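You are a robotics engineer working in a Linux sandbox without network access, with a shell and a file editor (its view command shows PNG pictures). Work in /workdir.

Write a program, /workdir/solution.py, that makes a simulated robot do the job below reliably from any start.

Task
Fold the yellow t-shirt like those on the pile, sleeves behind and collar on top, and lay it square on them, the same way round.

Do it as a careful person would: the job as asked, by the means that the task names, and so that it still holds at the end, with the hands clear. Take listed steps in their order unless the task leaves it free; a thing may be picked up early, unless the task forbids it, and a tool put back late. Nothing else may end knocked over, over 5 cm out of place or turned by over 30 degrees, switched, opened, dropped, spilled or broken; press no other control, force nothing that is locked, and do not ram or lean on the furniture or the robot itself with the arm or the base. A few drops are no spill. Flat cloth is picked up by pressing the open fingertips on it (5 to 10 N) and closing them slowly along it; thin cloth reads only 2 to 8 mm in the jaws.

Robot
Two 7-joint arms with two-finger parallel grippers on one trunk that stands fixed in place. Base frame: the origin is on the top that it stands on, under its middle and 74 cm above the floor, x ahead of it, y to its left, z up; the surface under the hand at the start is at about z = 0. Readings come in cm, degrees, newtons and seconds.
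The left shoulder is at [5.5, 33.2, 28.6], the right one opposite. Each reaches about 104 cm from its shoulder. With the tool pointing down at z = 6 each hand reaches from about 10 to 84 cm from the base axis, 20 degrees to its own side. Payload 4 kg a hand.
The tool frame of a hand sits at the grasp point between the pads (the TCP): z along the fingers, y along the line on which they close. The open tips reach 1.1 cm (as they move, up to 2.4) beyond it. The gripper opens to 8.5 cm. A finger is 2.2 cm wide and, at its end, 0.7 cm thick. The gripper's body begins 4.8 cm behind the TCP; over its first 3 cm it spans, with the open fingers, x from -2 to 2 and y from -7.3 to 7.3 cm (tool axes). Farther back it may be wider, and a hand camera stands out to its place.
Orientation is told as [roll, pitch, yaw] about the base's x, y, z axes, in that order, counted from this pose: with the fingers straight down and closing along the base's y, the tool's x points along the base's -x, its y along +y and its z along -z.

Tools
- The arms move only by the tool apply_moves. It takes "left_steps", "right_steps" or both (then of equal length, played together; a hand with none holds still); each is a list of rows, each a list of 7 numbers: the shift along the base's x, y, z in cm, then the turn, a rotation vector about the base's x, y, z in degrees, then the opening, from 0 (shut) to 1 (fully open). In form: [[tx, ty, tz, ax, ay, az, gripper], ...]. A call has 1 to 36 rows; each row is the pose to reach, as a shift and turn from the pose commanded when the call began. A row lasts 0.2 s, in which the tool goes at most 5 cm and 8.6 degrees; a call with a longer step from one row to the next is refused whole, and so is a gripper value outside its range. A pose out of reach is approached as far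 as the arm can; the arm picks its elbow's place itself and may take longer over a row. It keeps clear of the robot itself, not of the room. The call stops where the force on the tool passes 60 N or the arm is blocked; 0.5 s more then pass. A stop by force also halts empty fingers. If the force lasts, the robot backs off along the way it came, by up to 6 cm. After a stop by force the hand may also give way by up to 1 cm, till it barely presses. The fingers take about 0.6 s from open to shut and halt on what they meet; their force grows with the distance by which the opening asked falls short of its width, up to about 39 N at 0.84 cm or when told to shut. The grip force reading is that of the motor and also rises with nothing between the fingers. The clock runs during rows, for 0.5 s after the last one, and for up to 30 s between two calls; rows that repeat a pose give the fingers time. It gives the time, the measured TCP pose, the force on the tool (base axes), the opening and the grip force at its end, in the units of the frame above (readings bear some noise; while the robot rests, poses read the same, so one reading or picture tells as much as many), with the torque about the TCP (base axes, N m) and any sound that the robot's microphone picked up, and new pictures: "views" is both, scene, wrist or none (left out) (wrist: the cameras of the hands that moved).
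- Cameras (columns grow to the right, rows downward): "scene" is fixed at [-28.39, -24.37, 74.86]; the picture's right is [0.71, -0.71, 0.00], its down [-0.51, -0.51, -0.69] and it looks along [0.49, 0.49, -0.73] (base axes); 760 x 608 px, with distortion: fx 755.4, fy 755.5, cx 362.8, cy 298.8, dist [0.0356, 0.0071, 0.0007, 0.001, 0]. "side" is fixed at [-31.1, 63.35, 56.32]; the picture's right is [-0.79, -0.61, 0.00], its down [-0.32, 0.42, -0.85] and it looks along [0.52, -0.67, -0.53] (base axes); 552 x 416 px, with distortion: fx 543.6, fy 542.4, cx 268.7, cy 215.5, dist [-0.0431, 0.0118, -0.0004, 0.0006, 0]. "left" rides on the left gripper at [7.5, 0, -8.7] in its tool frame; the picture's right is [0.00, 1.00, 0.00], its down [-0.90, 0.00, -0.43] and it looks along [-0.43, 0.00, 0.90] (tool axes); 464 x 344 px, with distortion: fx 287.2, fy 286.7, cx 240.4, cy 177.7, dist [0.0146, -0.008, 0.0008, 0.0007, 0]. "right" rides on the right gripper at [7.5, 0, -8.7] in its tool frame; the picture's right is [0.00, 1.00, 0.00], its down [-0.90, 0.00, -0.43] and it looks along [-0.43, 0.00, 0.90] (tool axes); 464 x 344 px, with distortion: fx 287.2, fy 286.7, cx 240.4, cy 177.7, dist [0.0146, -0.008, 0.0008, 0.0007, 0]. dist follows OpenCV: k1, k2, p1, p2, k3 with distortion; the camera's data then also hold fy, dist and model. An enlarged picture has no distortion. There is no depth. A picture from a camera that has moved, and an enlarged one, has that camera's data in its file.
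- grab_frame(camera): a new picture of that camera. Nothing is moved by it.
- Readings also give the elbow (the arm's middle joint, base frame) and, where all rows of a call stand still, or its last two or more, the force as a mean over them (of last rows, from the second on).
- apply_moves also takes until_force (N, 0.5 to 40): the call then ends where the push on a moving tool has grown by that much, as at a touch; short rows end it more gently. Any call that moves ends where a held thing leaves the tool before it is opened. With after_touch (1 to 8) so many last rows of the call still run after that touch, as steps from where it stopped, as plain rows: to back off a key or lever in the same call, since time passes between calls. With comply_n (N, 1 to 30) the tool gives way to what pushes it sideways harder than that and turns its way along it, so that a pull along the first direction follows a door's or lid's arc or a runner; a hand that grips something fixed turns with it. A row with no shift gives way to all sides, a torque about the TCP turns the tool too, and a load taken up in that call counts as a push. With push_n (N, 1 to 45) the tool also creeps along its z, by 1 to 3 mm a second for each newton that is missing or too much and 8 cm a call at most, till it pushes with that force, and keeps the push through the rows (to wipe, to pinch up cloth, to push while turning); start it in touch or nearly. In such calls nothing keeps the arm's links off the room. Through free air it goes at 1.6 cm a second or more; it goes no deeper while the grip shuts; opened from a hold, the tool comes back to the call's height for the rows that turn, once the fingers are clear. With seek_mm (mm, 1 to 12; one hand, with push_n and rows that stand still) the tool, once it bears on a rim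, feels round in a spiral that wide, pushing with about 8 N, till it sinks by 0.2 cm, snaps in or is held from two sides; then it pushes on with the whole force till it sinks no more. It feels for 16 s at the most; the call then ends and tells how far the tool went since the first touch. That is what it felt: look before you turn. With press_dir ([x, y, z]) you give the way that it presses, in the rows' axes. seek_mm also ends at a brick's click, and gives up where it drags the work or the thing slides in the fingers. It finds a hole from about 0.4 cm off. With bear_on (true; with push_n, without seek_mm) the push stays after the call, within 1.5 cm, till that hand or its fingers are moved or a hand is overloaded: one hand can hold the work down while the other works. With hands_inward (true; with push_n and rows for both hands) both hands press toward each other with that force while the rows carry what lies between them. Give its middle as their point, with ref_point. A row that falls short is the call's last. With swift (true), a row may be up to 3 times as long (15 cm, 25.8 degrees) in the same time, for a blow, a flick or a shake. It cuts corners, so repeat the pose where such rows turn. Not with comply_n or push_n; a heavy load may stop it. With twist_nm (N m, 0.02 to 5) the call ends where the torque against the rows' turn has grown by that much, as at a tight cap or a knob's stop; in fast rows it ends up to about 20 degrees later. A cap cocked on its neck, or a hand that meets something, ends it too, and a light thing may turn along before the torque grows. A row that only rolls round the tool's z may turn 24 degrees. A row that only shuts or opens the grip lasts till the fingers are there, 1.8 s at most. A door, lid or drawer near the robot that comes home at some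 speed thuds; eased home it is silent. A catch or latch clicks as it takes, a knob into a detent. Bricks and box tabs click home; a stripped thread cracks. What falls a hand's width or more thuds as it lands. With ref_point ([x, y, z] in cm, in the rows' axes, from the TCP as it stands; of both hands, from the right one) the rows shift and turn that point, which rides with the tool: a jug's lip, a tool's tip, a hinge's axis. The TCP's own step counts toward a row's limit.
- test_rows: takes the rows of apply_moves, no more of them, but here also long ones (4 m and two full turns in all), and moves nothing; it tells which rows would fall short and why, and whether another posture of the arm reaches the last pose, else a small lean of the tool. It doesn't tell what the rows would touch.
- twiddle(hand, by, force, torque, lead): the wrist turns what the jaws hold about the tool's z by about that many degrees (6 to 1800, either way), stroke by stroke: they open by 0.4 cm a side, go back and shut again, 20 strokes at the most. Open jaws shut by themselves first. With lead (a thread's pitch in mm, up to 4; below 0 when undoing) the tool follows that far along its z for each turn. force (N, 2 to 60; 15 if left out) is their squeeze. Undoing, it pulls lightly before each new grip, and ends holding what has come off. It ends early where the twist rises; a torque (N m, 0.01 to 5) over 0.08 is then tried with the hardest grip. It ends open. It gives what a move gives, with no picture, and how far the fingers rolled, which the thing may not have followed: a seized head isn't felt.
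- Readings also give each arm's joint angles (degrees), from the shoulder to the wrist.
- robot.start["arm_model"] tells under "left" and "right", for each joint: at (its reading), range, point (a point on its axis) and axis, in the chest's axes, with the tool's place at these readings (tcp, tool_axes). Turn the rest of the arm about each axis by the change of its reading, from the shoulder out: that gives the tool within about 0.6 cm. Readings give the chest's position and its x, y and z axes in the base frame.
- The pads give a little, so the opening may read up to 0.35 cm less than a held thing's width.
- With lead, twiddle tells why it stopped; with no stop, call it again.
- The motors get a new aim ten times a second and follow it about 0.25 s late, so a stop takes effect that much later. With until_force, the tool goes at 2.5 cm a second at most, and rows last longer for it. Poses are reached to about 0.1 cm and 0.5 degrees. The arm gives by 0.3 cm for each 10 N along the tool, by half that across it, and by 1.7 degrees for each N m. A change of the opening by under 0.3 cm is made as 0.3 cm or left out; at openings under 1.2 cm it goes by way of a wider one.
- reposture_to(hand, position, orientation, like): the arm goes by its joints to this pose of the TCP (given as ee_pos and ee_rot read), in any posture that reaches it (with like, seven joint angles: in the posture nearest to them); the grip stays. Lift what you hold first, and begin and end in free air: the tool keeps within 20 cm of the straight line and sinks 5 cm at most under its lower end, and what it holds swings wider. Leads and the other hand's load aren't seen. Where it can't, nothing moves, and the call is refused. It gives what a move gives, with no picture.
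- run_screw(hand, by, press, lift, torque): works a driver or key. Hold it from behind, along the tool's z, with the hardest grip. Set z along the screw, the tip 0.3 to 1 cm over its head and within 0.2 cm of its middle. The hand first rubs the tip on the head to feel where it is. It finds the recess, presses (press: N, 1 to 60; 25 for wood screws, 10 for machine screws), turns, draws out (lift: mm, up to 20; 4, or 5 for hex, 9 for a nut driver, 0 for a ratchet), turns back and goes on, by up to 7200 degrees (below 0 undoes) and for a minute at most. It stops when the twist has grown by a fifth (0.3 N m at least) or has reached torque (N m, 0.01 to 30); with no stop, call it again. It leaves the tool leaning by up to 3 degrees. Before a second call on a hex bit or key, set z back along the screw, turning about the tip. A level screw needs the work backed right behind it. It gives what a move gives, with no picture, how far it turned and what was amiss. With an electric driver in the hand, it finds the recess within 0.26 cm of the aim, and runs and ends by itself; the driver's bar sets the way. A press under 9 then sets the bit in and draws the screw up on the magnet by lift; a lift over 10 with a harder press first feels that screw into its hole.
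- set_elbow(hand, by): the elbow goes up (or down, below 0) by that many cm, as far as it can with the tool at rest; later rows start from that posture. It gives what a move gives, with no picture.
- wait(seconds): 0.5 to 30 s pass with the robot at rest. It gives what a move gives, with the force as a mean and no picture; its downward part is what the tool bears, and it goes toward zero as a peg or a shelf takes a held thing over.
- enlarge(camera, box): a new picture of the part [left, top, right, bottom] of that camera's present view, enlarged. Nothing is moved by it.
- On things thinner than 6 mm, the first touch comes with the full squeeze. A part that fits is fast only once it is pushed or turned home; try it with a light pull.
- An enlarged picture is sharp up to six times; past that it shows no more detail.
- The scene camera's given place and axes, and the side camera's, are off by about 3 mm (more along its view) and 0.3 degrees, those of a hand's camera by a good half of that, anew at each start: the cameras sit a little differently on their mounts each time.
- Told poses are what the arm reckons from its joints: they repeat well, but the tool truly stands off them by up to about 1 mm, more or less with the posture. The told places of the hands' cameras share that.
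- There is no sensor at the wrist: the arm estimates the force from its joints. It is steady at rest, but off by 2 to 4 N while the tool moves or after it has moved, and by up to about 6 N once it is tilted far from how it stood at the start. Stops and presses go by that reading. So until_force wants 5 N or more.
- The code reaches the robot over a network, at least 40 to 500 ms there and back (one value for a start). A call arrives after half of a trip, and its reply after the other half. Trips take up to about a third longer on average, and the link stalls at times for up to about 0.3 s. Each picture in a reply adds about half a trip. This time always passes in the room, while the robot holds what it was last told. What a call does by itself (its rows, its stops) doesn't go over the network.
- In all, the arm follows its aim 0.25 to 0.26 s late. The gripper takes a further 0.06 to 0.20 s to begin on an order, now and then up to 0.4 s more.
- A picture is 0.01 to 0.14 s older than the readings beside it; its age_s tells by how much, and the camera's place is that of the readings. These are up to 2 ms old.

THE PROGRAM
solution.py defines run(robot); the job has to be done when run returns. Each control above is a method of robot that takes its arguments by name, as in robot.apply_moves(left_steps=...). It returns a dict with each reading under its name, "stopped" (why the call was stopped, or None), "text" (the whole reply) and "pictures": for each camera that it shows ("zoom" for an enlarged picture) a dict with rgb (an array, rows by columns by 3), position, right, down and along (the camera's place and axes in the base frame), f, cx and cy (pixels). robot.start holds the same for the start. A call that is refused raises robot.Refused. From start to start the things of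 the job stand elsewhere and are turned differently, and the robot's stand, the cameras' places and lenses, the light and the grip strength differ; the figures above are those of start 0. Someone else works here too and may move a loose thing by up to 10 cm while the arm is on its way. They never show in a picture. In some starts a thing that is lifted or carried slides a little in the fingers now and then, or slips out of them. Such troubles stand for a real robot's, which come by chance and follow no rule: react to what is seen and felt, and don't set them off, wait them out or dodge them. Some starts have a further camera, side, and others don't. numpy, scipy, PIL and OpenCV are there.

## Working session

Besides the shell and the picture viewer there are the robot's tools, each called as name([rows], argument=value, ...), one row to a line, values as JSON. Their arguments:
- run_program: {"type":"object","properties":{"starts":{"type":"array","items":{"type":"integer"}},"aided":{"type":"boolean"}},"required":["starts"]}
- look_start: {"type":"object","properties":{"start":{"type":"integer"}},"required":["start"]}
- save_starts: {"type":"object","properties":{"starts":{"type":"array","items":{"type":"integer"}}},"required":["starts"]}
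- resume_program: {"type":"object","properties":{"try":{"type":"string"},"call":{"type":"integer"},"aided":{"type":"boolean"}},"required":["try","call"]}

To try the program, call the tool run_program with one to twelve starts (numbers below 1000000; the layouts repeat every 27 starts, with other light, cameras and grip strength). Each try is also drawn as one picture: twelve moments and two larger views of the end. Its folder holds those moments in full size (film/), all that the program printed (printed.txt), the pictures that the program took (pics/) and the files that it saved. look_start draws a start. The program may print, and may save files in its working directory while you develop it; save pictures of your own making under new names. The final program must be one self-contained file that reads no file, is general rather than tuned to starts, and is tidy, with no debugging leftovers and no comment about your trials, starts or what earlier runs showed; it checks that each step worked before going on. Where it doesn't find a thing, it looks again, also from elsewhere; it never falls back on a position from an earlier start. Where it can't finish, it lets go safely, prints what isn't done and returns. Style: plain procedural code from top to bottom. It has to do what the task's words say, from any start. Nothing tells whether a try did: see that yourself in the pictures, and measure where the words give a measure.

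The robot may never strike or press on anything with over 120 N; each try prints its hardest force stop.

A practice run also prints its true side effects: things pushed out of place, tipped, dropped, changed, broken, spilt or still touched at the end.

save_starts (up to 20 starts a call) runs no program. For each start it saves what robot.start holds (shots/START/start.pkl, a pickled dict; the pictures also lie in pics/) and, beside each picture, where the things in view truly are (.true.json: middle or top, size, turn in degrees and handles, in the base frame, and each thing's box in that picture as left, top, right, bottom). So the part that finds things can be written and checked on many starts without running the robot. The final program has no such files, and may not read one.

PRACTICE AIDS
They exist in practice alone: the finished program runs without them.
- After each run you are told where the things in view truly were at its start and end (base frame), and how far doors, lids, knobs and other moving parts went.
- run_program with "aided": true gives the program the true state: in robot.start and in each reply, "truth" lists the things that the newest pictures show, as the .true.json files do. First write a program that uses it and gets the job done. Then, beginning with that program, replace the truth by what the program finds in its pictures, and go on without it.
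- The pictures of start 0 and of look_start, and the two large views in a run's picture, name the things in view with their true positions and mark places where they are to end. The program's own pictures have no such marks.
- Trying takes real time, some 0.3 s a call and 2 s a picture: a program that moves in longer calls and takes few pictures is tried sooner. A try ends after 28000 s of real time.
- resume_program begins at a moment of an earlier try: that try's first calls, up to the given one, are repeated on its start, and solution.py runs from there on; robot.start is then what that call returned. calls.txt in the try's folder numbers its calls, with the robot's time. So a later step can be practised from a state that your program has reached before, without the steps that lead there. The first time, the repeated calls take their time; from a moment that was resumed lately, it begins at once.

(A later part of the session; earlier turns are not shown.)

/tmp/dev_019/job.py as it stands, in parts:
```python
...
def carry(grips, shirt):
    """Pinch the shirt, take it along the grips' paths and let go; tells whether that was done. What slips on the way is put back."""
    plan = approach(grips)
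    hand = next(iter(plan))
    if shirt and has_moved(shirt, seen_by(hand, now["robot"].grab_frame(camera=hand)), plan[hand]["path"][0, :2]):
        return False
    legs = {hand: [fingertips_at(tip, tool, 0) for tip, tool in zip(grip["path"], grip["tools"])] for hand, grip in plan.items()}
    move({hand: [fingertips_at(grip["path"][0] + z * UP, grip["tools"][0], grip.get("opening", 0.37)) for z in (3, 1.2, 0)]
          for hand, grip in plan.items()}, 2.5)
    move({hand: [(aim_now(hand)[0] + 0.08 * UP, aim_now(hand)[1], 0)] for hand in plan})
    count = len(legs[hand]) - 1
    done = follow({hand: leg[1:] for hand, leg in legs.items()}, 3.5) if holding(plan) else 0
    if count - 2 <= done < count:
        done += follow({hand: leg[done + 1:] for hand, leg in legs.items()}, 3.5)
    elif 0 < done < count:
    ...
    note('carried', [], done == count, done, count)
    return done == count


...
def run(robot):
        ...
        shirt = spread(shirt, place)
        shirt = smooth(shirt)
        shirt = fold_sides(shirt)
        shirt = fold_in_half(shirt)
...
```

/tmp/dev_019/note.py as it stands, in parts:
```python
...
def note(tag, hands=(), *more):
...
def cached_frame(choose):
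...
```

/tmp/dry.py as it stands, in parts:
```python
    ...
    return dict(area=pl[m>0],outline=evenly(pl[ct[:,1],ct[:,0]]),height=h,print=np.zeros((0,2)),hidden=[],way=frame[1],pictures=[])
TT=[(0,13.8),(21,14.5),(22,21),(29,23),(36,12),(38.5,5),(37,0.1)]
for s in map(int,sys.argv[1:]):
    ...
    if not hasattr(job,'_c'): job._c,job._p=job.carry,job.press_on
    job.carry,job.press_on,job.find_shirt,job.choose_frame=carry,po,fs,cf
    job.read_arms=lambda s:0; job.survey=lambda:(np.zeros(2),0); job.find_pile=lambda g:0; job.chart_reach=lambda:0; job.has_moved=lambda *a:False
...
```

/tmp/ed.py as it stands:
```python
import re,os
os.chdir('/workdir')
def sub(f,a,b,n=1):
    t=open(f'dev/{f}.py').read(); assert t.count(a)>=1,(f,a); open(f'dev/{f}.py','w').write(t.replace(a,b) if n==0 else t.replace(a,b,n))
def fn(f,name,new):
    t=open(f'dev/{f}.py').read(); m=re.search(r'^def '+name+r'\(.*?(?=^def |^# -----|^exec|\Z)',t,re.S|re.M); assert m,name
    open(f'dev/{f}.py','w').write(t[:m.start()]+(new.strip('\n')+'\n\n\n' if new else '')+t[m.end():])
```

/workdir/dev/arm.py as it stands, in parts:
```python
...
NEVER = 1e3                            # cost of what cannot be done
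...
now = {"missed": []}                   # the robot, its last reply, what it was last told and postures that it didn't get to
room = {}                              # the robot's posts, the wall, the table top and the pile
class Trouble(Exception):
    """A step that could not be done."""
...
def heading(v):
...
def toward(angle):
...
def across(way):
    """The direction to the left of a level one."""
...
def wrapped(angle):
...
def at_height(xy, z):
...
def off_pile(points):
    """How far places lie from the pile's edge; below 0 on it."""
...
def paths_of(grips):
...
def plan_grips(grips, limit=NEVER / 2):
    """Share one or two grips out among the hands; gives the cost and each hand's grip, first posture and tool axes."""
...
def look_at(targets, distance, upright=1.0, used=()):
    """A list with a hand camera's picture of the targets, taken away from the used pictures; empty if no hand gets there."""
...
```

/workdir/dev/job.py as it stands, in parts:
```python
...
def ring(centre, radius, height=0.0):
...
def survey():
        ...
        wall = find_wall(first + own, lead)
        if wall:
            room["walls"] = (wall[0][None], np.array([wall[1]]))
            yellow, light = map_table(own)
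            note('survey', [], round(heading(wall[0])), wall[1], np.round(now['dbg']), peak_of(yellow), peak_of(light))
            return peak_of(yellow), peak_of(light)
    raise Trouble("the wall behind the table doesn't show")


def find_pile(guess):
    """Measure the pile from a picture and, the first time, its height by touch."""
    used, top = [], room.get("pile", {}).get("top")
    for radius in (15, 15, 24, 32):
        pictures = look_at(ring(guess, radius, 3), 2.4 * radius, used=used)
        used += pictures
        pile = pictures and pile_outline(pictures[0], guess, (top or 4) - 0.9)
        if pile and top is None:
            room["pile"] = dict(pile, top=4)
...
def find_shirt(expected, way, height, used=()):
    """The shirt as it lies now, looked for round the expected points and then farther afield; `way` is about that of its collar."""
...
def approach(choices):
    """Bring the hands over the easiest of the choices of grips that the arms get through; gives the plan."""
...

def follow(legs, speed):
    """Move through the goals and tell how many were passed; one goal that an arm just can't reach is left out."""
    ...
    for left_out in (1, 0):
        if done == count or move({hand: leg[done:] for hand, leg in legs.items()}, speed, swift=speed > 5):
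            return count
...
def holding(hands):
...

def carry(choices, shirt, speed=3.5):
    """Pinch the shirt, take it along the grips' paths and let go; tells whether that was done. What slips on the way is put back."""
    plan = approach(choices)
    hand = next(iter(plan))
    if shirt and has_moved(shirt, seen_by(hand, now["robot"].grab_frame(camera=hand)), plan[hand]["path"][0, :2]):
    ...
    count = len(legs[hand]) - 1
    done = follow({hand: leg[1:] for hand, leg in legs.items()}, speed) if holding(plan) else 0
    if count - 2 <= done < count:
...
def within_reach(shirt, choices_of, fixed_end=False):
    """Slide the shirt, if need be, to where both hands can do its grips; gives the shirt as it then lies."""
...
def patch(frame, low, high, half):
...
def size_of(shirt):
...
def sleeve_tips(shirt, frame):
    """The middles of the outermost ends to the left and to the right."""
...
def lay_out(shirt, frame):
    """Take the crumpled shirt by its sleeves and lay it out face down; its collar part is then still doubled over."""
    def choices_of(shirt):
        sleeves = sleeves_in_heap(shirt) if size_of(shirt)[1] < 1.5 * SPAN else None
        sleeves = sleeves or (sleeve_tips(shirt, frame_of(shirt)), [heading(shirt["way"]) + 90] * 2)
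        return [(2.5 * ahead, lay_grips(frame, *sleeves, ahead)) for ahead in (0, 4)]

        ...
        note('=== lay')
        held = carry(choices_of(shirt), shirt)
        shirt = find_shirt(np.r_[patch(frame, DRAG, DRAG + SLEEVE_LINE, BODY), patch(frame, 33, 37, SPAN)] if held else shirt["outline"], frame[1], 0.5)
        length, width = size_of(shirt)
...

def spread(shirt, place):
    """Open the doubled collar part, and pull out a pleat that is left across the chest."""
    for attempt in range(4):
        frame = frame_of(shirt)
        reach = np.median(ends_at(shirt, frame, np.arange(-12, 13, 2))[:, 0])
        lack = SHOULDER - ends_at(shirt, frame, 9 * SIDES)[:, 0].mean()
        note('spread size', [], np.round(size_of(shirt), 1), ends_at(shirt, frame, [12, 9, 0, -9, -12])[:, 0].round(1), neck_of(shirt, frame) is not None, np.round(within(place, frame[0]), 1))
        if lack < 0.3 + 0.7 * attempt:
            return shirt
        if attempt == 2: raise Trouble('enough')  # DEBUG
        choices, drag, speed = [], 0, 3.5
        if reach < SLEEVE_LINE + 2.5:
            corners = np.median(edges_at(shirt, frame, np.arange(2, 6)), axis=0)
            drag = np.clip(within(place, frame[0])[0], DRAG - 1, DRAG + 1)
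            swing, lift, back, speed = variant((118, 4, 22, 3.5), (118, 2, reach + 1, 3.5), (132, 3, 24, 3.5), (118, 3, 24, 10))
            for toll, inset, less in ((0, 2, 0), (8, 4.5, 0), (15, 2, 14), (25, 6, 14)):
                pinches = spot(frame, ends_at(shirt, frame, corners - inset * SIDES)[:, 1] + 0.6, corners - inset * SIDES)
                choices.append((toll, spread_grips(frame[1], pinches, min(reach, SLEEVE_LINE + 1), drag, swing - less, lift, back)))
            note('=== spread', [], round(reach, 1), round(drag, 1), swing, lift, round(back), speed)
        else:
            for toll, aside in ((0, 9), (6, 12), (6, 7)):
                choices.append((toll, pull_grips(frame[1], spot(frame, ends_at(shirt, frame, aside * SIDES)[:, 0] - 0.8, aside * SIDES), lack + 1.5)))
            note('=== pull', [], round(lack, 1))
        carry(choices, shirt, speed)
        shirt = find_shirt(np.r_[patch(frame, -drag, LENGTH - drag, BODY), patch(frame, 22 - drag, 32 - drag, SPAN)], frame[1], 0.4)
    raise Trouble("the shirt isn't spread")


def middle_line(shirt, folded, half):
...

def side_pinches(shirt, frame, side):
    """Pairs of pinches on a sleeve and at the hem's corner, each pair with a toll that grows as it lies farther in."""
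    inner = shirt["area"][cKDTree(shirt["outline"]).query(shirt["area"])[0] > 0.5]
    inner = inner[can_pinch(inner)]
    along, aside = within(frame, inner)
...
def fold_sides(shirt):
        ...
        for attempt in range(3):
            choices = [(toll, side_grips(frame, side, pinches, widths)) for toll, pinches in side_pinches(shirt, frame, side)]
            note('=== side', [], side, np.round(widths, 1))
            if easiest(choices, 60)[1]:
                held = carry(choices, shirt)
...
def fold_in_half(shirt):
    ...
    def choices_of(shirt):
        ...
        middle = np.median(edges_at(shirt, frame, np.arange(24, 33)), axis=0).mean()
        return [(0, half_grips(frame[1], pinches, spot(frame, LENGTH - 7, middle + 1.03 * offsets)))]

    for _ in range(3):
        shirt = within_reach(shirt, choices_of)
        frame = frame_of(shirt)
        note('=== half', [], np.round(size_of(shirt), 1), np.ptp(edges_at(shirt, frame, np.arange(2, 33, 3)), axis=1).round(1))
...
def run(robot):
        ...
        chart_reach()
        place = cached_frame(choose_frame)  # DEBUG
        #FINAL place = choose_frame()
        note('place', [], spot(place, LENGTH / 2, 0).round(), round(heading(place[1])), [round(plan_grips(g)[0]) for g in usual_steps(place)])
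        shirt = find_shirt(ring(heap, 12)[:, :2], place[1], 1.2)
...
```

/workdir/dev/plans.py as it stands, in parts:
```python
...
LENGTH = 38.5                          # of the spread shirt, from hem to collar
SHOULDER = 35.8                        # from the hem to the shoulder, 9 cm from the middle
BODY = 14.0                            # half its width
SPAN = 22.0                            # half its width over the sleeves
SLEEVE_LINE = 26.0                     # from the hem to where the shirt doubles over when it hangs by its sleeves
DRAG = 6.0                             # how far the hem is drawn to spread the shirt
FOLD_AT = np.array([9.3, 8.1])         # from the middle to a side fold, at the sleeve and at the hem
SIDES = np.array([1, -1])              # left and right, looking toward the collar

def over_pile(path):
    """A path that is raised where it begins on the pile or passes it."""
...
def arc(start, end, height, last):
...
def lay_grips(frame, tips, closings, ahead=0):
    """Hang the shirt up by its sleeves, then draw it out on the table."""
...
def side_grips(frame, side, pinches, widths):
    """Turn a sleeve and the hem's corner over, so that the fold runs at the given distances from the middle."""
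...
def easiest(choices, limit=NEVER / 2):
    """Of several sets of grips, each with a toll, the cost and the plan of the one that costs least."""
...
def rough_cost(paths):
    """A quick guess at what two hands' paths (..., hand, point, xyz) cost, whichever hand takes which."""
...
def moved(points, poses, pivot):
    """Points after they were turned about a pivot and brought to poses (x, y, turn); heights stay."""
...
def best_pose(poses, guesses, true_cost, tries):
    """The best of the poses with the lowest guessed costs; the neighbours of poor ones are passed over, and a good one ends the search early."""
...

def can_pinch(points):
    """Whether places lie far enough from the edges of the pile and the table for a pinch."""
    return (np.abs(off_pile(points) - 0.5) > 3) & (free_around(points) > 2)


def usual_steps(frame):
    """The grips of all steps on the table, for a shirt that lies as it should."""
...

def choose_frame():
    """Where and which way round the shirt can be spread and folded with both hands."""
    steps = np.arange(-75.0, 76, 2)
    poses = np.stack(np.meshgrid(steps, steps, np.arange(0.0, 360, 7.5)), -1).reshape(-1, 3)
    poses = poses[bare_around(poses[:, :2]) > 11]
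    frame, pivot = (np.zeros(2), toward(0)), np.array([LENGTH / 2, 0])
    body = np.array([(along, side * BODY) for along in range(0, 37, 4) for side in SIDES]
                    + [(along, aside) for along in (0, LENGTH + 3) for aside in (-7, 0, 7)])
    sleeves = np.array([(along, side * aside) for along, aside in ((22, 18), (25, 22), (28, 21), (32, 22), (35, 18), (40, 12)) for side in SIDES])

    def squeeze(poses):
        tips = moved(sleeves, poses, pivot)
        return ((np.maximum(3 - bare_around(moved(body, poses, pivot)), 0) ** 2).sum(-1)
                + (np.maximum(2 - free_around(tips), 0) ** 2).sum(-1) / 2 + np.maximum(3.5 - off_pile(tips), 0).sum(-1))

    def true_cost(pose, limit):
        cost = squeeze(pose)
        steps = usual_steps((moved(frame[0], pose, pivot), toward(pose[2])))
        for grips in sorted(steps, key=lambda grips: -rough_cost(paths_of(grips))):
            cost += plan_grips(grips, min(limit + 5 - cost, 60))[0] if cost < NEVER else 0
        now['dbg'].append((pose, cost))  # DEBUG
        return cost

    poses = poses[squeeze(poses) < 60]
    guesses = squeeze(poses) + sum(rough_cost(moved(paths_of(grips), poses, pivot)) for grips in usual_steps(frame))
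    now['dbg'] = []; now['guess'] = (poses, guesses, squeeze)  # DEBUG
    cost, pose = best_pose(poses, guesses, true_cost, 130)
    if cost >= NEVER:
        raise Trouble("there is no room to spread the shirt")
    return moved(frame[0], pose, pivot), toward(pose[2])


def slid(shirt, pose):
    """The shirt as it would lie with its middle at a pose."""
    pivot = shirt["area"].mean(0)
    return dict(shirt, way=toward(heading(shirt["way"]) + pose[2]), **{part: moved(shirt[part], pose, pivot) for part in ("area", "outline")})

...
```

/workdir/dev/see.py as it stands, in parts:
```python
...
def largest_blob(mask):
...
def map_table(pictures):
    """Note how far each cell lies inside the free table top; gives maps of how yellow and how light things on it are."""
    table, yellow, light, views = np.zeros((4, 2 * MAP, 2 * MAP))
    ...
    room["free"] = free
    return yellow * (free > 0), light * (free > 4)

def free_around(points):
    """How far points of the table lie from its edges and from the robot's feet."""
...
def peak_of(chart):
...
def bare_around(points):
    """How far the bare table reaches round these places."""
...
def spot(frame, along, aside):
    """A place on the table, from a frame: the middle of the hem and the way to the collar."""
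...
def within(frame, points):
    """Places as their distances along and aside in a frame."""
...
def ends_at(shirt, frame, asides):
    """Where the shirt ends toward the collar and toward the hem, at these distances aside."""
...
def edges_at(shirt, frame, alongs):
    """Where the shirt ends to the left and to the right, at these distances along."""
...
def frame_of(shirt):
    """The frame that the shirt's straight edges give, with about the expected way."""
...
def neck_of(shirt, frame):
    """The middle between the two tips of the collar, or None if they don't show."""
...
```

View /workdir/dev/v.png

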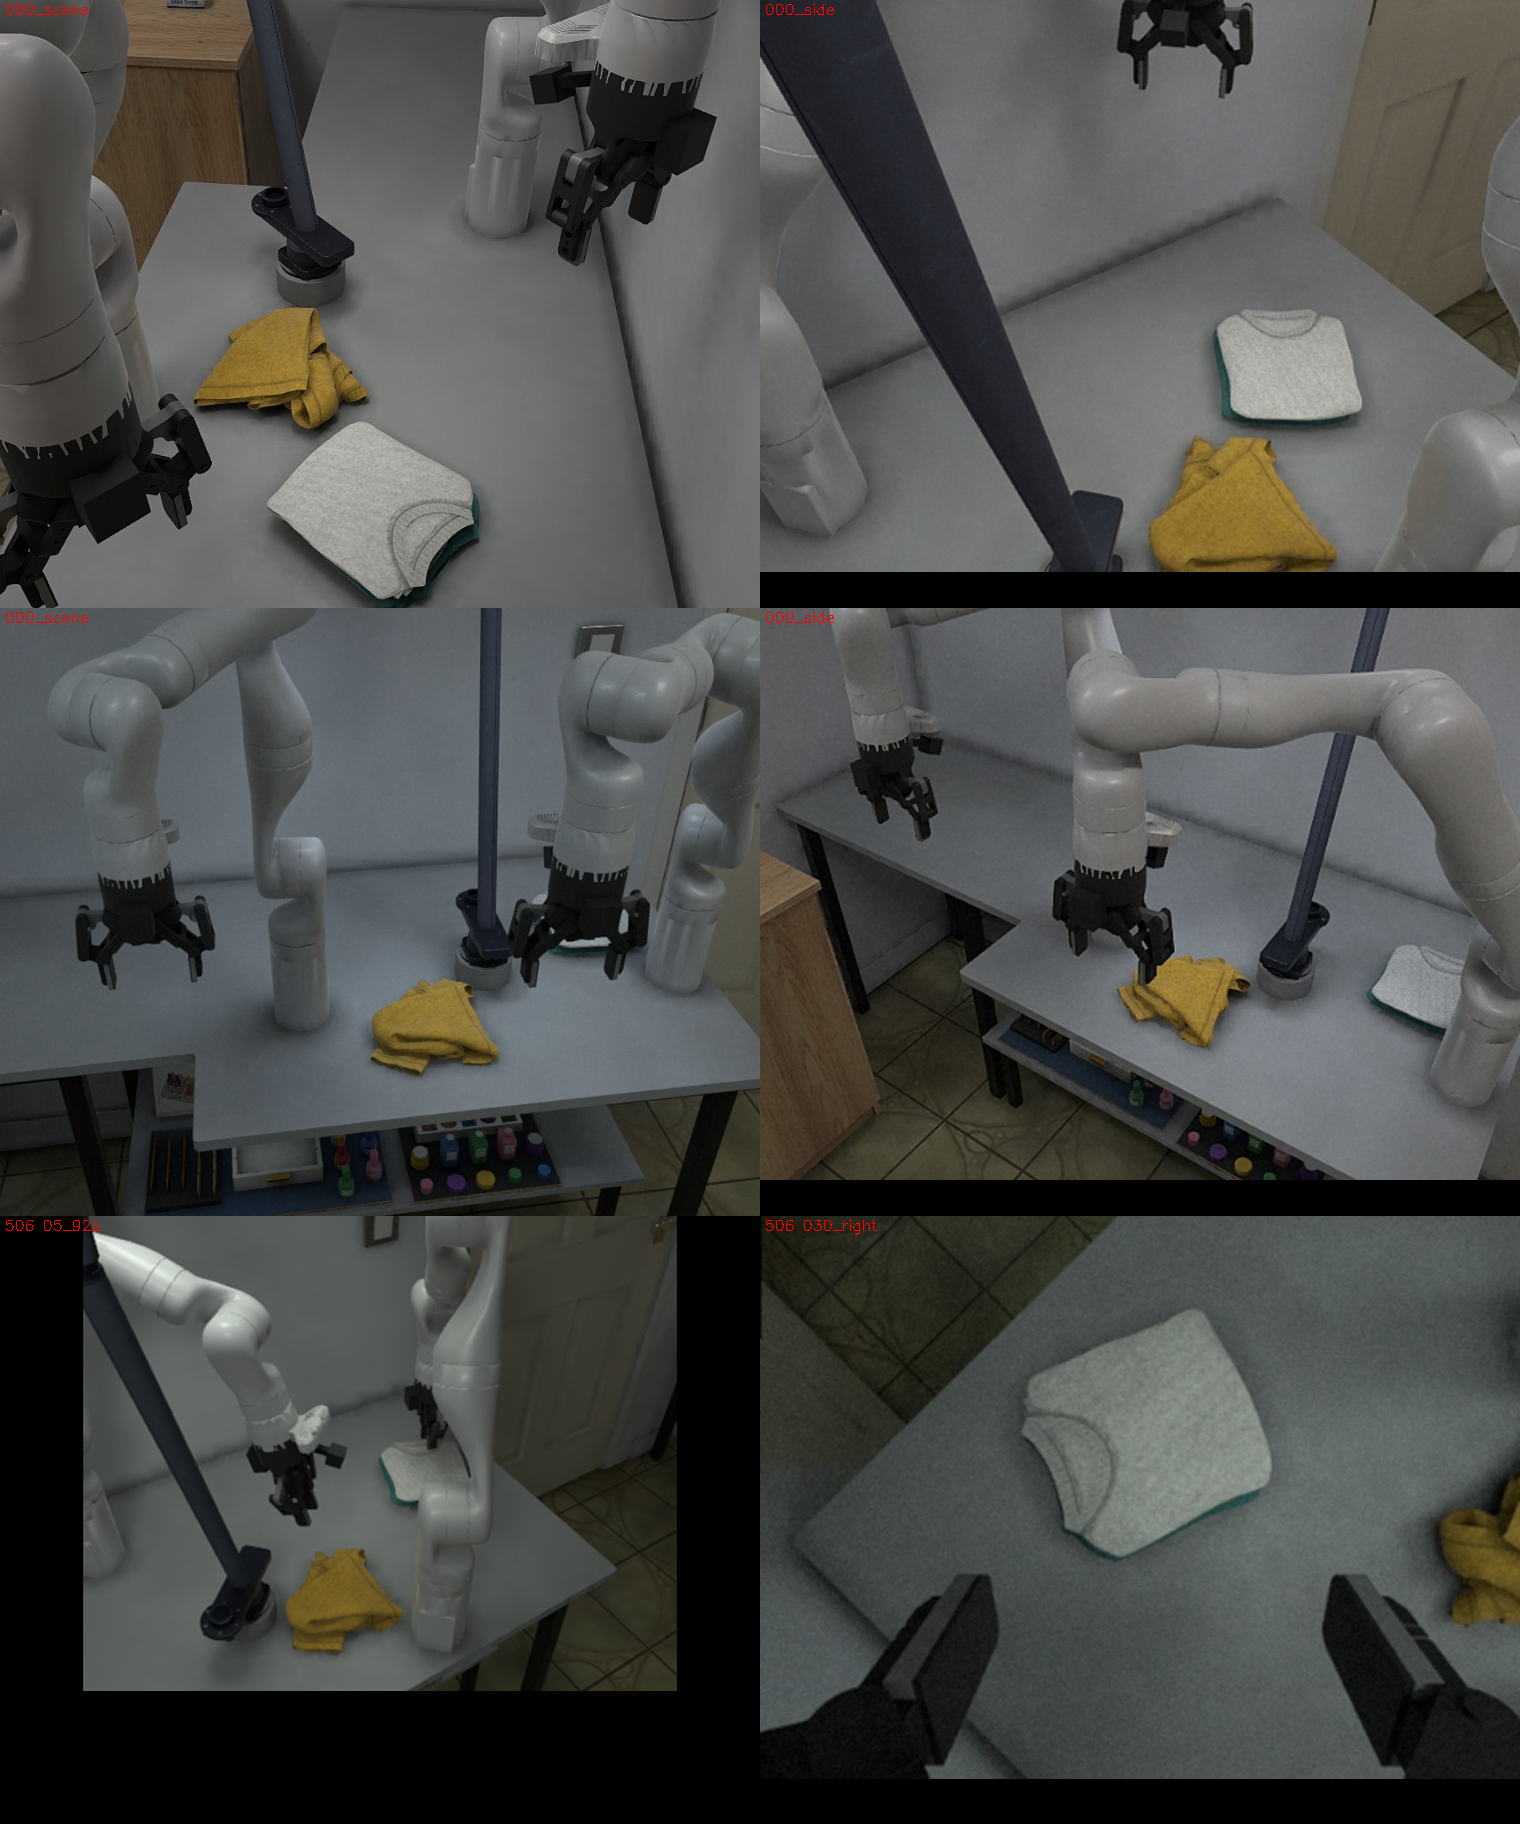

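```bash
cd /workdir; export OMP_NUM_THREADS=1 OPENBLAS_NUM_THREADS=1; cp -r dev /tmp/dev_021; python - <<'E'
import sys,re; sys.path.insert(0,'/tmp')
from ed import *
fn('plans','lay_grips','''
def lay_choices(frame, tips, closings):
    """Hang the shirt up by its sleeves, then draw it out on the table."""
    def grip(side, tip, closing, ahead, span):
        places = np.r_[tip + np.array([0, 0.2, 0.5])[:, None] * (spot(frame, DRAG + 1 + ahead, side * 18) - tip),
                       spot(frame, DRAG + np.array([1 + ahead, ahead, 11 + ahead, 25 + ahead / 2]), side * np.array([span, span, SPAN, SPAN]))]
        return {"path": over_pile(at_height(places, [0.1, 9, 20, 33, 27, 13, 1.6])), "closing": closing, "fussy": 3}

    return [(toll, [grip(*each, ahead, span) for each in zip(SIDES, tips, closings)]) for toll, ahead, span in ((0, 0, SPAN), (10, 4, SPAN), (18, 4, SPAN - 2))]
''')
fn('plans','spread_grips','''
def spread_choices(shirt, frame, drag):
    """Swing the hem over, so that the collar part falls open, and draw it back."""
    reach = min(np.median(ends_at(shirt, frame, np.arange(-12, 13, 2))[:, 0]), SLEEVE_LINE + 1)
    corners, choices = np.median(edges_at(shirt, frame, np.arange(2, 6)), axis=0), []
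    for toll, insets, swing, short in ((0, (2, 2), 114, 0), (4, (2, 2), 103, 0), (5, (4.5, 4.5), 114, 0), (9, (4.5, 4.5), 103, 0),
                                       (18, (3, 7), 100, 0), (18, (7, 3), 100, 0), (28, (6, 6), 95, 3)):
        angles, asides = np.radians(np.linspace(0, swing, 6)[1:]), corners - insets * SIDES
        along = np.r_[0, reach - 1.2 - (reach - 3.8) * np.cos(angles), reach - 1.2, np.array([21, 9.5, 3, 1]) - drag + short]
        heights = np.r_[0.1, (reach - 3.8) * np.sin(angles), reach + 2, reach + 0.7, 13, 4.5, 0.8]
        choices.append((toll, [{"path": over_pile(at_height(pinch + along[:, None] * frame[1], heights)), "closing": heading(frame[1]), "wipe": -frame[1]}
                               for pinch in spot(frame, ends_at(shirt, frame, asides)[:, 1] + 0.6, asides)]))
    return choices
''')
fn('plans','pull_grips','''
def pull_choices(shirt, frame, length):
    """Draw the shoulders away from the hem, to take out pleats."""
    shifts = np.array([0, 0.5, length, length + 1])[:, None] * frame[1]
    return [(toll, [{"path": over_pile(at_height(pinch + shifts, [0.1, 2.5, 2.8, 0.8])), "closing": heading(frame[1]), "wipe": 1.5 * frame[1], "fussy": 8}
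                    for pinch in spot(frame, ends_at(shirt, frame, aside * SIDES)[:, 0] - 0.8, aside * SIDES)])
            for toll, aside in ((0, 9), (6, 12), (6, 7))]
''')
fn('plans','side_grips','''
def side_choices(shirt, frame, side, widths):
    """Turn a sleeve and the hem's corner over, so that the fold runs at the given distances from the middle."""
    def grip(pinch, width, last):
        travel = 2 * (side * within(frame, pinch)[1] - width - 1.1)
        return {"path": arc(pinch, pinch + travel * inward, 0.45 * travel + 0.3, last), "closing": heading(inward), "wipe": 3.5 * inward}

    inner = shirt["area"][cKDTree(shirt["outline"]).query(shirt["area"])[0] > 0.5]
    inner = inner[can_pinch(inner)]
    along, aside = within(frame, inner)
    aside, inward, choices = side * aside, -side * across(frame[1]), []
    for toll, sleeve_in, corner_up in ((0, 0, 0), (8, 2.5, 0), (8, 0, 3.5), (18, 4.5, 3.5), (25, 0, 7)):
        sleeve = (along > 18) & (aside < aside[along > 18].max() - sleeve_in + 0.01)
        sleeve &= aside > aside[sleeve].max() - 0.8
        sleeve = np.flatnonzero(sleeve)[np.argsort(along[sleeve])[sleeve.sum() // 2]]
        corner = np.where(along < 12, aside - 0.8 * np.abs(along - 1.6 - corner_up), -NEVER).argmax()
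        toll += 3 * max(BODY - 1.5 - aside[corner], 0) + max(along[corner] - 3 - corner_up, 0)
        choices.append((toll, [grip(inner[sleeve], widths[0], 1.3), grip(inner[corner], widths[1], 0.8)]))
    return choices
''')
fn('plans','half_grips','''
def half_choices(shirt, frame):
    """Turn the hem over onto the shoulders."""
    edges = edges_at(shirt, frame, [1.5, 2.5]).mean(0)
    offsets = SIDES * max(np.ptp(edges) / 2 - 2.2, 6)
    pinches = spot(frame, ends_at(shirt, frame, edges.mean() + offsets)[:, 1] + 1, edges.mean() + offsets)
    ends = spot(frame, LENGTH - 7, np.median(edges_at(shirt, frame, np.arange(24, 33)), axis=0).mean() + 1.03 * offsets)
    return [(0, [{"path": arc(pinch, end, 15.5, 1.5), "closing": heading(frame[1]), "wipe": 3.5 * frame[1]} for pinch, end in zip(pinches, ends)])]
''')
fn('plans','can_pinch','')
sub('plans','def over_pile(path):','''def can_pinch(points):
    """Whether places lie far enough from the edges of the pile and the table for a pinch."""
    return (np.abs(off_pile(points) - 0.5) > 3) & (free_around(points) > 2)


def over_pile(path):''')
fn('plans','usual_steps','''
def usual_shirt(frame, start, length, half):
    """The shirt as it should lie, `start` along the frame and folded to a length and a half width."""
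    along, aside = np.meshgrid(np.arange(0, length, 0.4), np.arange(-SPAN, SPAN, 0.4))
    widths = np.minimum(np.interp(along[0], [21, 23.5, 30, 34, LENGTH], [BODY, 18.5, SPAN, 12, 4]), half)
    rim = np.r_[np.c_[along[0], widths], np.c_[along[0], -widths][::-1], np.c_[np.zeros(60), np.linspace(-widths[0], widths[0], 60)]]
    return {"area": spot(frame, start + along, aside)[np.abs(aside) < widths], "outline": spot(frame, start + rim[:, 0], rim[:, 1])}


def usual_steps(frame):
    """The choices of grips for all steps on the table, for a shirt that lies as it should."""
    laid, spread = ((spot(frame, start, 0), frame[1]) for start in (DRAG + 1, 1.5))
    return [spread_choices(usual_shirt(laid, SLEEVE_LINE, SPAN), laid, DRAG + 0.5),
            lay_choices(frame, spot(frame, DRAG + 8, SIDES * 10), [heading(frame[1])] * 2),
            half_choices(usual_shirt(spread, LENGTH, FOLD_AT.mean()), spread),
            *(side_choices(usual_shirt(spread, LENGTH, SPAN), spread, side, FOLD_AT) for side in SIDES)]
''')
sub('plans','def usual_shirt(frame, start, length, half):\n    """The shirt as it should lie, `start` along the frame and folded to a length and a half width."""','def usual_shirt(frame, length, half):\n    """The shirt as it should lie in a frame, folded to a length and a half width."""')
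sub('plans','spot(frame, start + along, aside)[np.abs(aside) < widths], "outline": spot(frame, start + rim[:, 0], rim[:, 1])}','spot(frame, along, aside)[np.abs(aside) < widths], "outline": spot(frame, *rim.T)}')
fn('plans','choose_frame','''
def choose_frame():
    """Where and which way round the shirt can be spread and folded with both hands."""
    steps = np.arange(-75.0, 76, 2)
    poses = np.stack(np.meshgrid(steps, steps, np.arange(0.0, 360, 7.5)), -1).reshape(-1, 3)
    poses = poses[bare_around(poses[:, :2]) > 9]
    pivot = np.array([LENGTH / 2, 0])
    strip = np.array([(along, side * 9) for along in range(0, 41, 4) for side in SIDES] + [(0, 0), (LENGTH + 3, 0)])
    flanks = np.array([(along, side * BODY) for along in range(0, 37, 4) for side in SIDES])
    sleeves = np.array([(along, side * aside) for along, aside in ((23, 18), (27, 21), (32, 22), (35, 18)) for side in SIDES])

    def frame_at(pose):
        return moved(np.zeros(2), pose, pivot), toward(pose[2])

    def squeeze(poses):
        core, edge, tips = (moved(part, poses, pivot) for part in (strip, flanks, sleeves))
        return ((np.maximum(3 - bare_around(core), 0) ** 2).sum(-1) + (np.maximum(2.5 - free_around(edge), 0) ** 2).sum(-1)
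                + (np.maximum(2 - free_around(tips), 0) ** 2).sum(-1) / 2
                + 1.5 * np.maximum(3 - off_pile(edge), 0).sum(-1) + np.maximum(3.5 - off_pile(tips), 0).sum(-1))

    def true_cost(pose, limit):
        cost = squeeze(pose)
        for choices in sorted(usual_steps(frame_at(pose)), key=lambda choices: -rough_cost(paths_of(choices[0][1]))):
            cost += easiest(choices, min(limit + 5 - cost, 70))[0] if cost < NEVER else 0
        now['dbg'].append((pose, cost))  # DEBUG
        return cost

    poses = poses[np.argsort(squeeze(poses))[:15000]]
    guesses = squeeze(poses) + sum(rough_cost(moved(paths_of(choices[0][1]), poses - (0, 0, poses[0, 2]), poses[0, :2]))
                                   for choices in usual_steps(frame_at(poses[0])))
    now['dbg'] = []; now['guess'] = (poses, guesses, squeeze)  # DEBUG
    cost, pose = best_pose(poses, guesses, true_cost, 150)
    if cost >= NEVER:
        raise Trouble("there is no room to spread the shirt")
    return frame_at(pose)
''')
# job
sub('job','''        sleeves = sleeves or (sleeve_tips(shirt, frame_of(shirt)), [heading(shirt["way"]) + 90] * 2)
        return [(2.5 * ahead, lay_grips(frame, *sleeves, ahead)) for ahead in (0, 4)]''','''        return lay_choices(frame, *sleeves or (sleeve_tips(shirt, frame_of(shirt)), [heading(shirt["way"]) + 90] * 2))''')
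fn('job','spread','''
def spread(shirt, place):
    """Open the doubled collar part."""
    for _ in range(3):
        frame = frame_of(shirt)
        drag = np.clip(within(place, frame[0])[0], DRAG - 1, DRAG + 1)
        note('=== spread', [], np.round(within(place, frame[0]), 1), round(wrapped(heading(frame[1]) - heading(place[1]))))
        carry(spread_choices(shirt, frame, drag), shirt)
        shirt = find_shirt(np.r_[patch(frame, -drag, LENGTH - drag, BODY), patch(frame, 22 - drag, 32 - drag, SPAN)], frame[1], 0.4)
        if np.median(ends_at(shirt, frame_of(shirt), np.arange(-12, 13, 2))[:, 0]) > SLEEVE_LINE + 3:
            return shirt
    raise Trouble("the shirt isn't spread")


def smooth(shirt):
    """Pull out pleats, which show in the shirt's length."""
    for enough in (0.5, 1.5, 2.5, 3.5):
        frame = frame_of(shirt)
        lack = SHOULDER - ends_at(shirt, frame, 9 * SIDES)[:, 0].mean()
        note('spread size', [], np.round(size_of(shirt), 1), ends_at(shirt, frame, [12, 9, 0, -9, -12])[:, 0].round(1), neck_of(shirt, frame) is not None)
        choices = pull_choices(shirt, frame, lack + 1.2)
        if lack < enough or lack < 3 and easiest(choices)[0] > 20 + 15 * lack:
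            return shirt
        note('=== pull', [], round(lack, 1))
        carry(choices, shirt)
        shirt = find_shirt(shirt["outline"] + lack * frame[1], frame[1], 0.4)
    raise Trouble("the shirt isn't smooth")
''')
fn('job','side_pinches','')
sub('job','choices = [(toll, side_grips(frame, side, pinches, widths)) for toll, pinches in side_pinches(shirt, frame, side)]','choices = side_choices(shirt, frame, side, widths)')
sub('job','if easiest(choices, 60)[1]:','if easiest(choices, 80)[1]:')
t=open('dev/job.py').read(); a=t.index('    def choices_of(shirt):\n        frame = frame_of(shirt)\n        edges = edges_at(shirt, frame, [1.5'); b=t.index('    for _ in range(3):\n        shirt = within_reach(shirt, choices_of)')
open('dev/job.py','w').write(t[:a]+t[b:])
sub('job','shirt = within_reach(shirt, choices_of)\n        frame = frame_of(shirt)','shirt = within_reach(shirt, lambda shirt: half_choices(shirt, frame_of(shirt)))\n        frame = frame_of(shirt)')
sub('job','''        held = carry(choices_of(shirt), shirt)
        shirt = find_shirt(patch(frame, LENGTH / 2''','''        held = carry(half_choices(shirt, frame), shirt)
        shirt = find_shirt(patch(frame, LENGTH / 2''')
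sub('job',"        raise Trouble('enough')  # DEBUG\n","        shirt = smooth(shirt)\n")
sub('job','[round(plan_grips(g)[0]) for g in usual_steps(place)]','[round(easiest(g)[0]) for g in usual_steps(place)]')
sub('job','def carry(choices, shirt, speed=3.5):','def carry(choices, shirt):')
sub('job','for hand, leg in legs.items()}, speed) if holding(plan)','for hand, leg in legs.items()}, 3.5) if holding(plan)')
sub('job',', speed, swift=speed > 5)',', speed)')
E
sed -i 's/round(plan_grips(g)\[0\])/round(easiest(g)[0])/' /tmp/c1.py; cp -r frames /tmp/frames_021; cd /tmp; (python c1.py 2 12 26 0 4 > c1a.txt 2>&1 & python c1.py 6 11 22 18 7 > c1b.txt 2>&1; wait); cat c1a.txt c1b.txt
```

```text
2 t 0 115 15000 ok 3 [([23.0, -3.0, 60.0], 98, 4, 1), ([23.0, -3.0, 67.5], 98, 9, 0)] [20, 24, 8, 22, 19]
12 t 0 76 15000 ok 3 [([27.0, 1.0, 217.5], 151, 68, 45), ([27.0, 1.0, 210.0], 169, 62, 23)] [8, 9, 43, 4, 20]
26 t 0 107 15000 ok 3 [([23.0, -5.0, 60.0], 97, 16, 2), ([27.0, -1.0, 210.0], 116, 26, 1)] [25, 23, 8, 16, 10]
0 t 0 54 15000 ok 9 [([-31.0, 23.0, 45.0], 46, 1, 43), ([-31.0, 25.0, 52.5], 49, 1, 16)] [7, 5, 10, 16, 6]
4 t 0 70 15000 ok 5 [([23.0, -7.0, 60.0], 61, 7, 6), ([23.0, -5.0, 60.0], 61, 3, 8)] [8, 18, 8, 14, 6]
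6 t 0 106 15000 ok 2 [([23.0, -5.0, 60.0], 83, 11, 3), ([23.0, -3.0, 60.0], 88, 3, 0)] [15, 18, 8, 16, 16]
11 t 0 97 15000 ok 2 [([23.0, -5.0, 60.0], 82, 11, 2), ([23.0, -3.0, 67.5], 102, 9, 0)] [16, 19, 8, 16, 12]
22 t 0 31 15000 ok 1 [([-15.0, -25.0, 330.0], 202, 24, 30), ([-7.0, -27.0, 337.5], 1000, 0, 113)] [54, 32, 32, 23, 37]
18 t 0 141 15000 ok 4 [([-19.0, -21.0, 322.5], 84, 0, 12), ([-21.0, -27.0, 337.5], 98, 1, 4)] [14, 25, 11, 18, 16]
7 t 0 46 15000 ok 3 [([31.0, 7.0, 165.0], 34, 1, 2), ([31.0, 5.0, 165.0], 36, 4, 9)] [5, 3, 8, 2, 15]
```

```bash
cd /workdir; export OMP_NUM_THREADS=1 OPENBLAS_NUM_THREADS=1; python - <<'E'
import sys,re; sys.path.insert(0,'/tmp')
from ed import *
sub('see','gives maps of how yellow and how light things on it are."""','gives maps of how yellow and how light things on it are, and the largest blind spot."""')
sub('see','    return yellow * (free > 0), light * (free > 4)','    return yellow * (free > 0), light * (free > 4), places[largest_blob(before & (apart > 2) & (np.linalg.norm(places, axis=-1) < 55))]')
t=open('dev/job.py').read(); a=t.index('        if wall:\n'); b=t.index('def find_pile')
open('dev/job.py','w').write(t[:a]+'''        if wall:
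            break
    else:
        raise Trouble("the wall behind the table doesn't show")
    room["walls"] = (wall[0][None], np.array([wall[1]]))
    note('wall', [], round(heading(wall[0])), wall[1], np.round(now['dbg']))
    yellow, light, blind = map_table(own)
    for _ in range(3):
        note('survey', [], len(blind), blind.mean(0).round() if len(blind) else 0, peak_of(yellow), peak_of(light))
        if len(blind) > 120:
            own += look_at(at_height(blind[::len(blind) // 20], 0), 55, 0.2)
            yellow, light, blind = map_table(own)
    return peak_of(yellow), peak_of(light)


'''+t[b:])
sub('job','''        place = cached_frame(choose_frame)  # DEBUG
        #FINAL place = choose_frame()
''','''        place = choose_frame()
''')
sub('job','        pictures = look_at(ring(guess, radius, 3), 2.4 * radius, used=used)','        pictures = look_at(ring(guess, radius, 3), min(2.4 * radius, 55), used=used)')
E
sed -i "s/job.carry,job.press_on,job.find_shirt,job.choose_frame=carry,po,fs,cf/job.carry,job.press_on,job.find_shirt,job.choose_frame=carry,po,fs,lambda:W['place']/; s/TT=\[(0,13.8),(21,14.5),(22,21),(29,23),(36,12),(38.5,5),(37,0.1)\]/TT=[(0,13.8),(21,14.5),(23.5,18.5),(30,22),(34.5,12),(38,5),(37,0.1)]/" /tmp/dry.py; cd /tmp; (python dry.py 0 4 12 26 > d1.txt 2>&1 &  python dry.py 7 18 22 2 > d2.txt 2>&1; wait); cat d1.txt d2.txt
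```

```text
0 0 19s 103 hops 
     slide plan 8.0 3.3 [-15.  10.   0.] [-25.  20. 120.] 3.0 | plan 1.7 | plan 4.8 | plan 6.8 | plan 4.0 | plan 21.0 | plan 10.0 | slide plan 31.9 7.6 [-25.  29.   0.] [-19.  21. 165.] 12.5 | plan 1.9 | plan 24.2 | RESULT [0.  0.4 0.2 0.2] 0 [19.4 17.7]
4 4 18s 64 hops 
     slide plan 17.7 2.1 [ 11. -13.   0.] [  29.    3. -180.] 1.6 | plan 1.3 | plan 15.7 | plan 8.0 | plan 7.2 | plan 16.3 | plan 9.3 | slide plan 12.1 6.7 [27.  1.  0.] [  31.   -3. -120.] 2.1 | plan 0.4 | plan 5.2 | RESULT [0.1 0.4 0.4 0.3] 0 [19.4 17.7]
12 12 17s 50 hops 
     slide plan 12.6 3.8 [ 12. -14.   0.] [24.  6.  0.] 1.6 | plan 0.5 | plan 8.9 | plan 14.0 | plan 5.3 | plan 30.7 | slide plan 25.6 0.5 [27.  1.  0.] [21. -1. 15.] 1.2 | plan 0.2 | plan 25.5 | plan 10.2 | RESULT [0.1 0.4 0.4 0.3] 0 [19.3 17.8]
26 26 20s 51 hops 
     slide plan 17.9 2.5 [  9. -15.   0.] [ 31.   3. 180.] 2.4 | plan 0.8 | plan 15.6 | plan 28.6 | plan 14.6 | plan 18.0 | plan 8.2 | slide plan 9.8 5.1 [27.  3.  0.] [ 25.  -7. 180.] 2.1 | plan 0.2 | plan 4.8 | RESULT [0.1 0.5 0.3 0.3] 0 [19.4 17.7]
7 7 11s 38 hops 
     slide plan 6.6 2.2 [13. 14.  0.] [ 27.   6. -45.] 2.8 | plan 0.4 | plan 3.4 | plan 6.7 | plan 3.2 | plan 15.1 | plan 13.8 | plan 4.8 | RESULT [-0.1  0.2  0.2  0.3] 0 [19.3 17.8]
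18 18 23s 79 hops 
     slide plan 27.8 4.1 [ -7. -15.   0.] [-25. -17. -75.] 3.1 | plan 1.6 | plan 23.6 | plan 13.5 | plan 17.1 | plan 15.9 | plan 14.0 | slide plan 12.5 5.9 [-12. -27.   0.] [-26.   5.  30.] 2.2 | plan 4.8 | plan 6.0 | RESULT [-0.1  0.3  0.2  0.2] 0 [19.4 17.7]
22 22 43s 101 hops 
     slide plan 31.6 5.5 [ 14. -13.   0.] [-24. -19. -45.] 2.1 | plan 1.5 | plan 25.7 | plan 56.6 | plan 21.3 | plan 36.1 | slide plan 41.7 2.1 [-15. -25.   0.] [-11. -13.   0.] -1.6 | plan 1.3 | slide plan 14.5 3.4 [-11. -13.   0.] [ 17.   3. 135.] -0.1 | plan 1.5 | plan 11.3 | slide plan 31.4 9.6 [14. 12.  0.] [ -18.  -20. -105.] 1.9 | plan 2.8 | plan 22.2 | RESULT [-0.1  0.3  0.1  0.2] 0 [19.3 17.8]
2 2 18s 60 hops 
     slide plan 17.1 3.2 [ 12. -13.   0.] [  36.    3. -180.] 1.9 | plan 1.5 | plan 13.9 | plan 21.4 | plan 16.0 | plan 18.1 | plan 8.4 | slide plan 10.6 5.1 [27.  5.  0.] [ 27.  -7. 180.] 2.2 | plan 0.2 | plan 5.6 | RESULT [0.1 0.6 0.4 0.3] 0 [19.4 17.8]
```

```bash
cd /workdir; python - <<'E'
import sys,re; sys.path.insert(0,'/tmp')
from ed import *
sub('job','''    plan = approach(choices)
    hand = next''','''    if time.time() - now['t0'] > 3600: raise Trouble('too slow')  # DEBUG
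    plan = approach(choices)
    hand = next''')
E
python dev/build.py
```

```text
1499 lines
```

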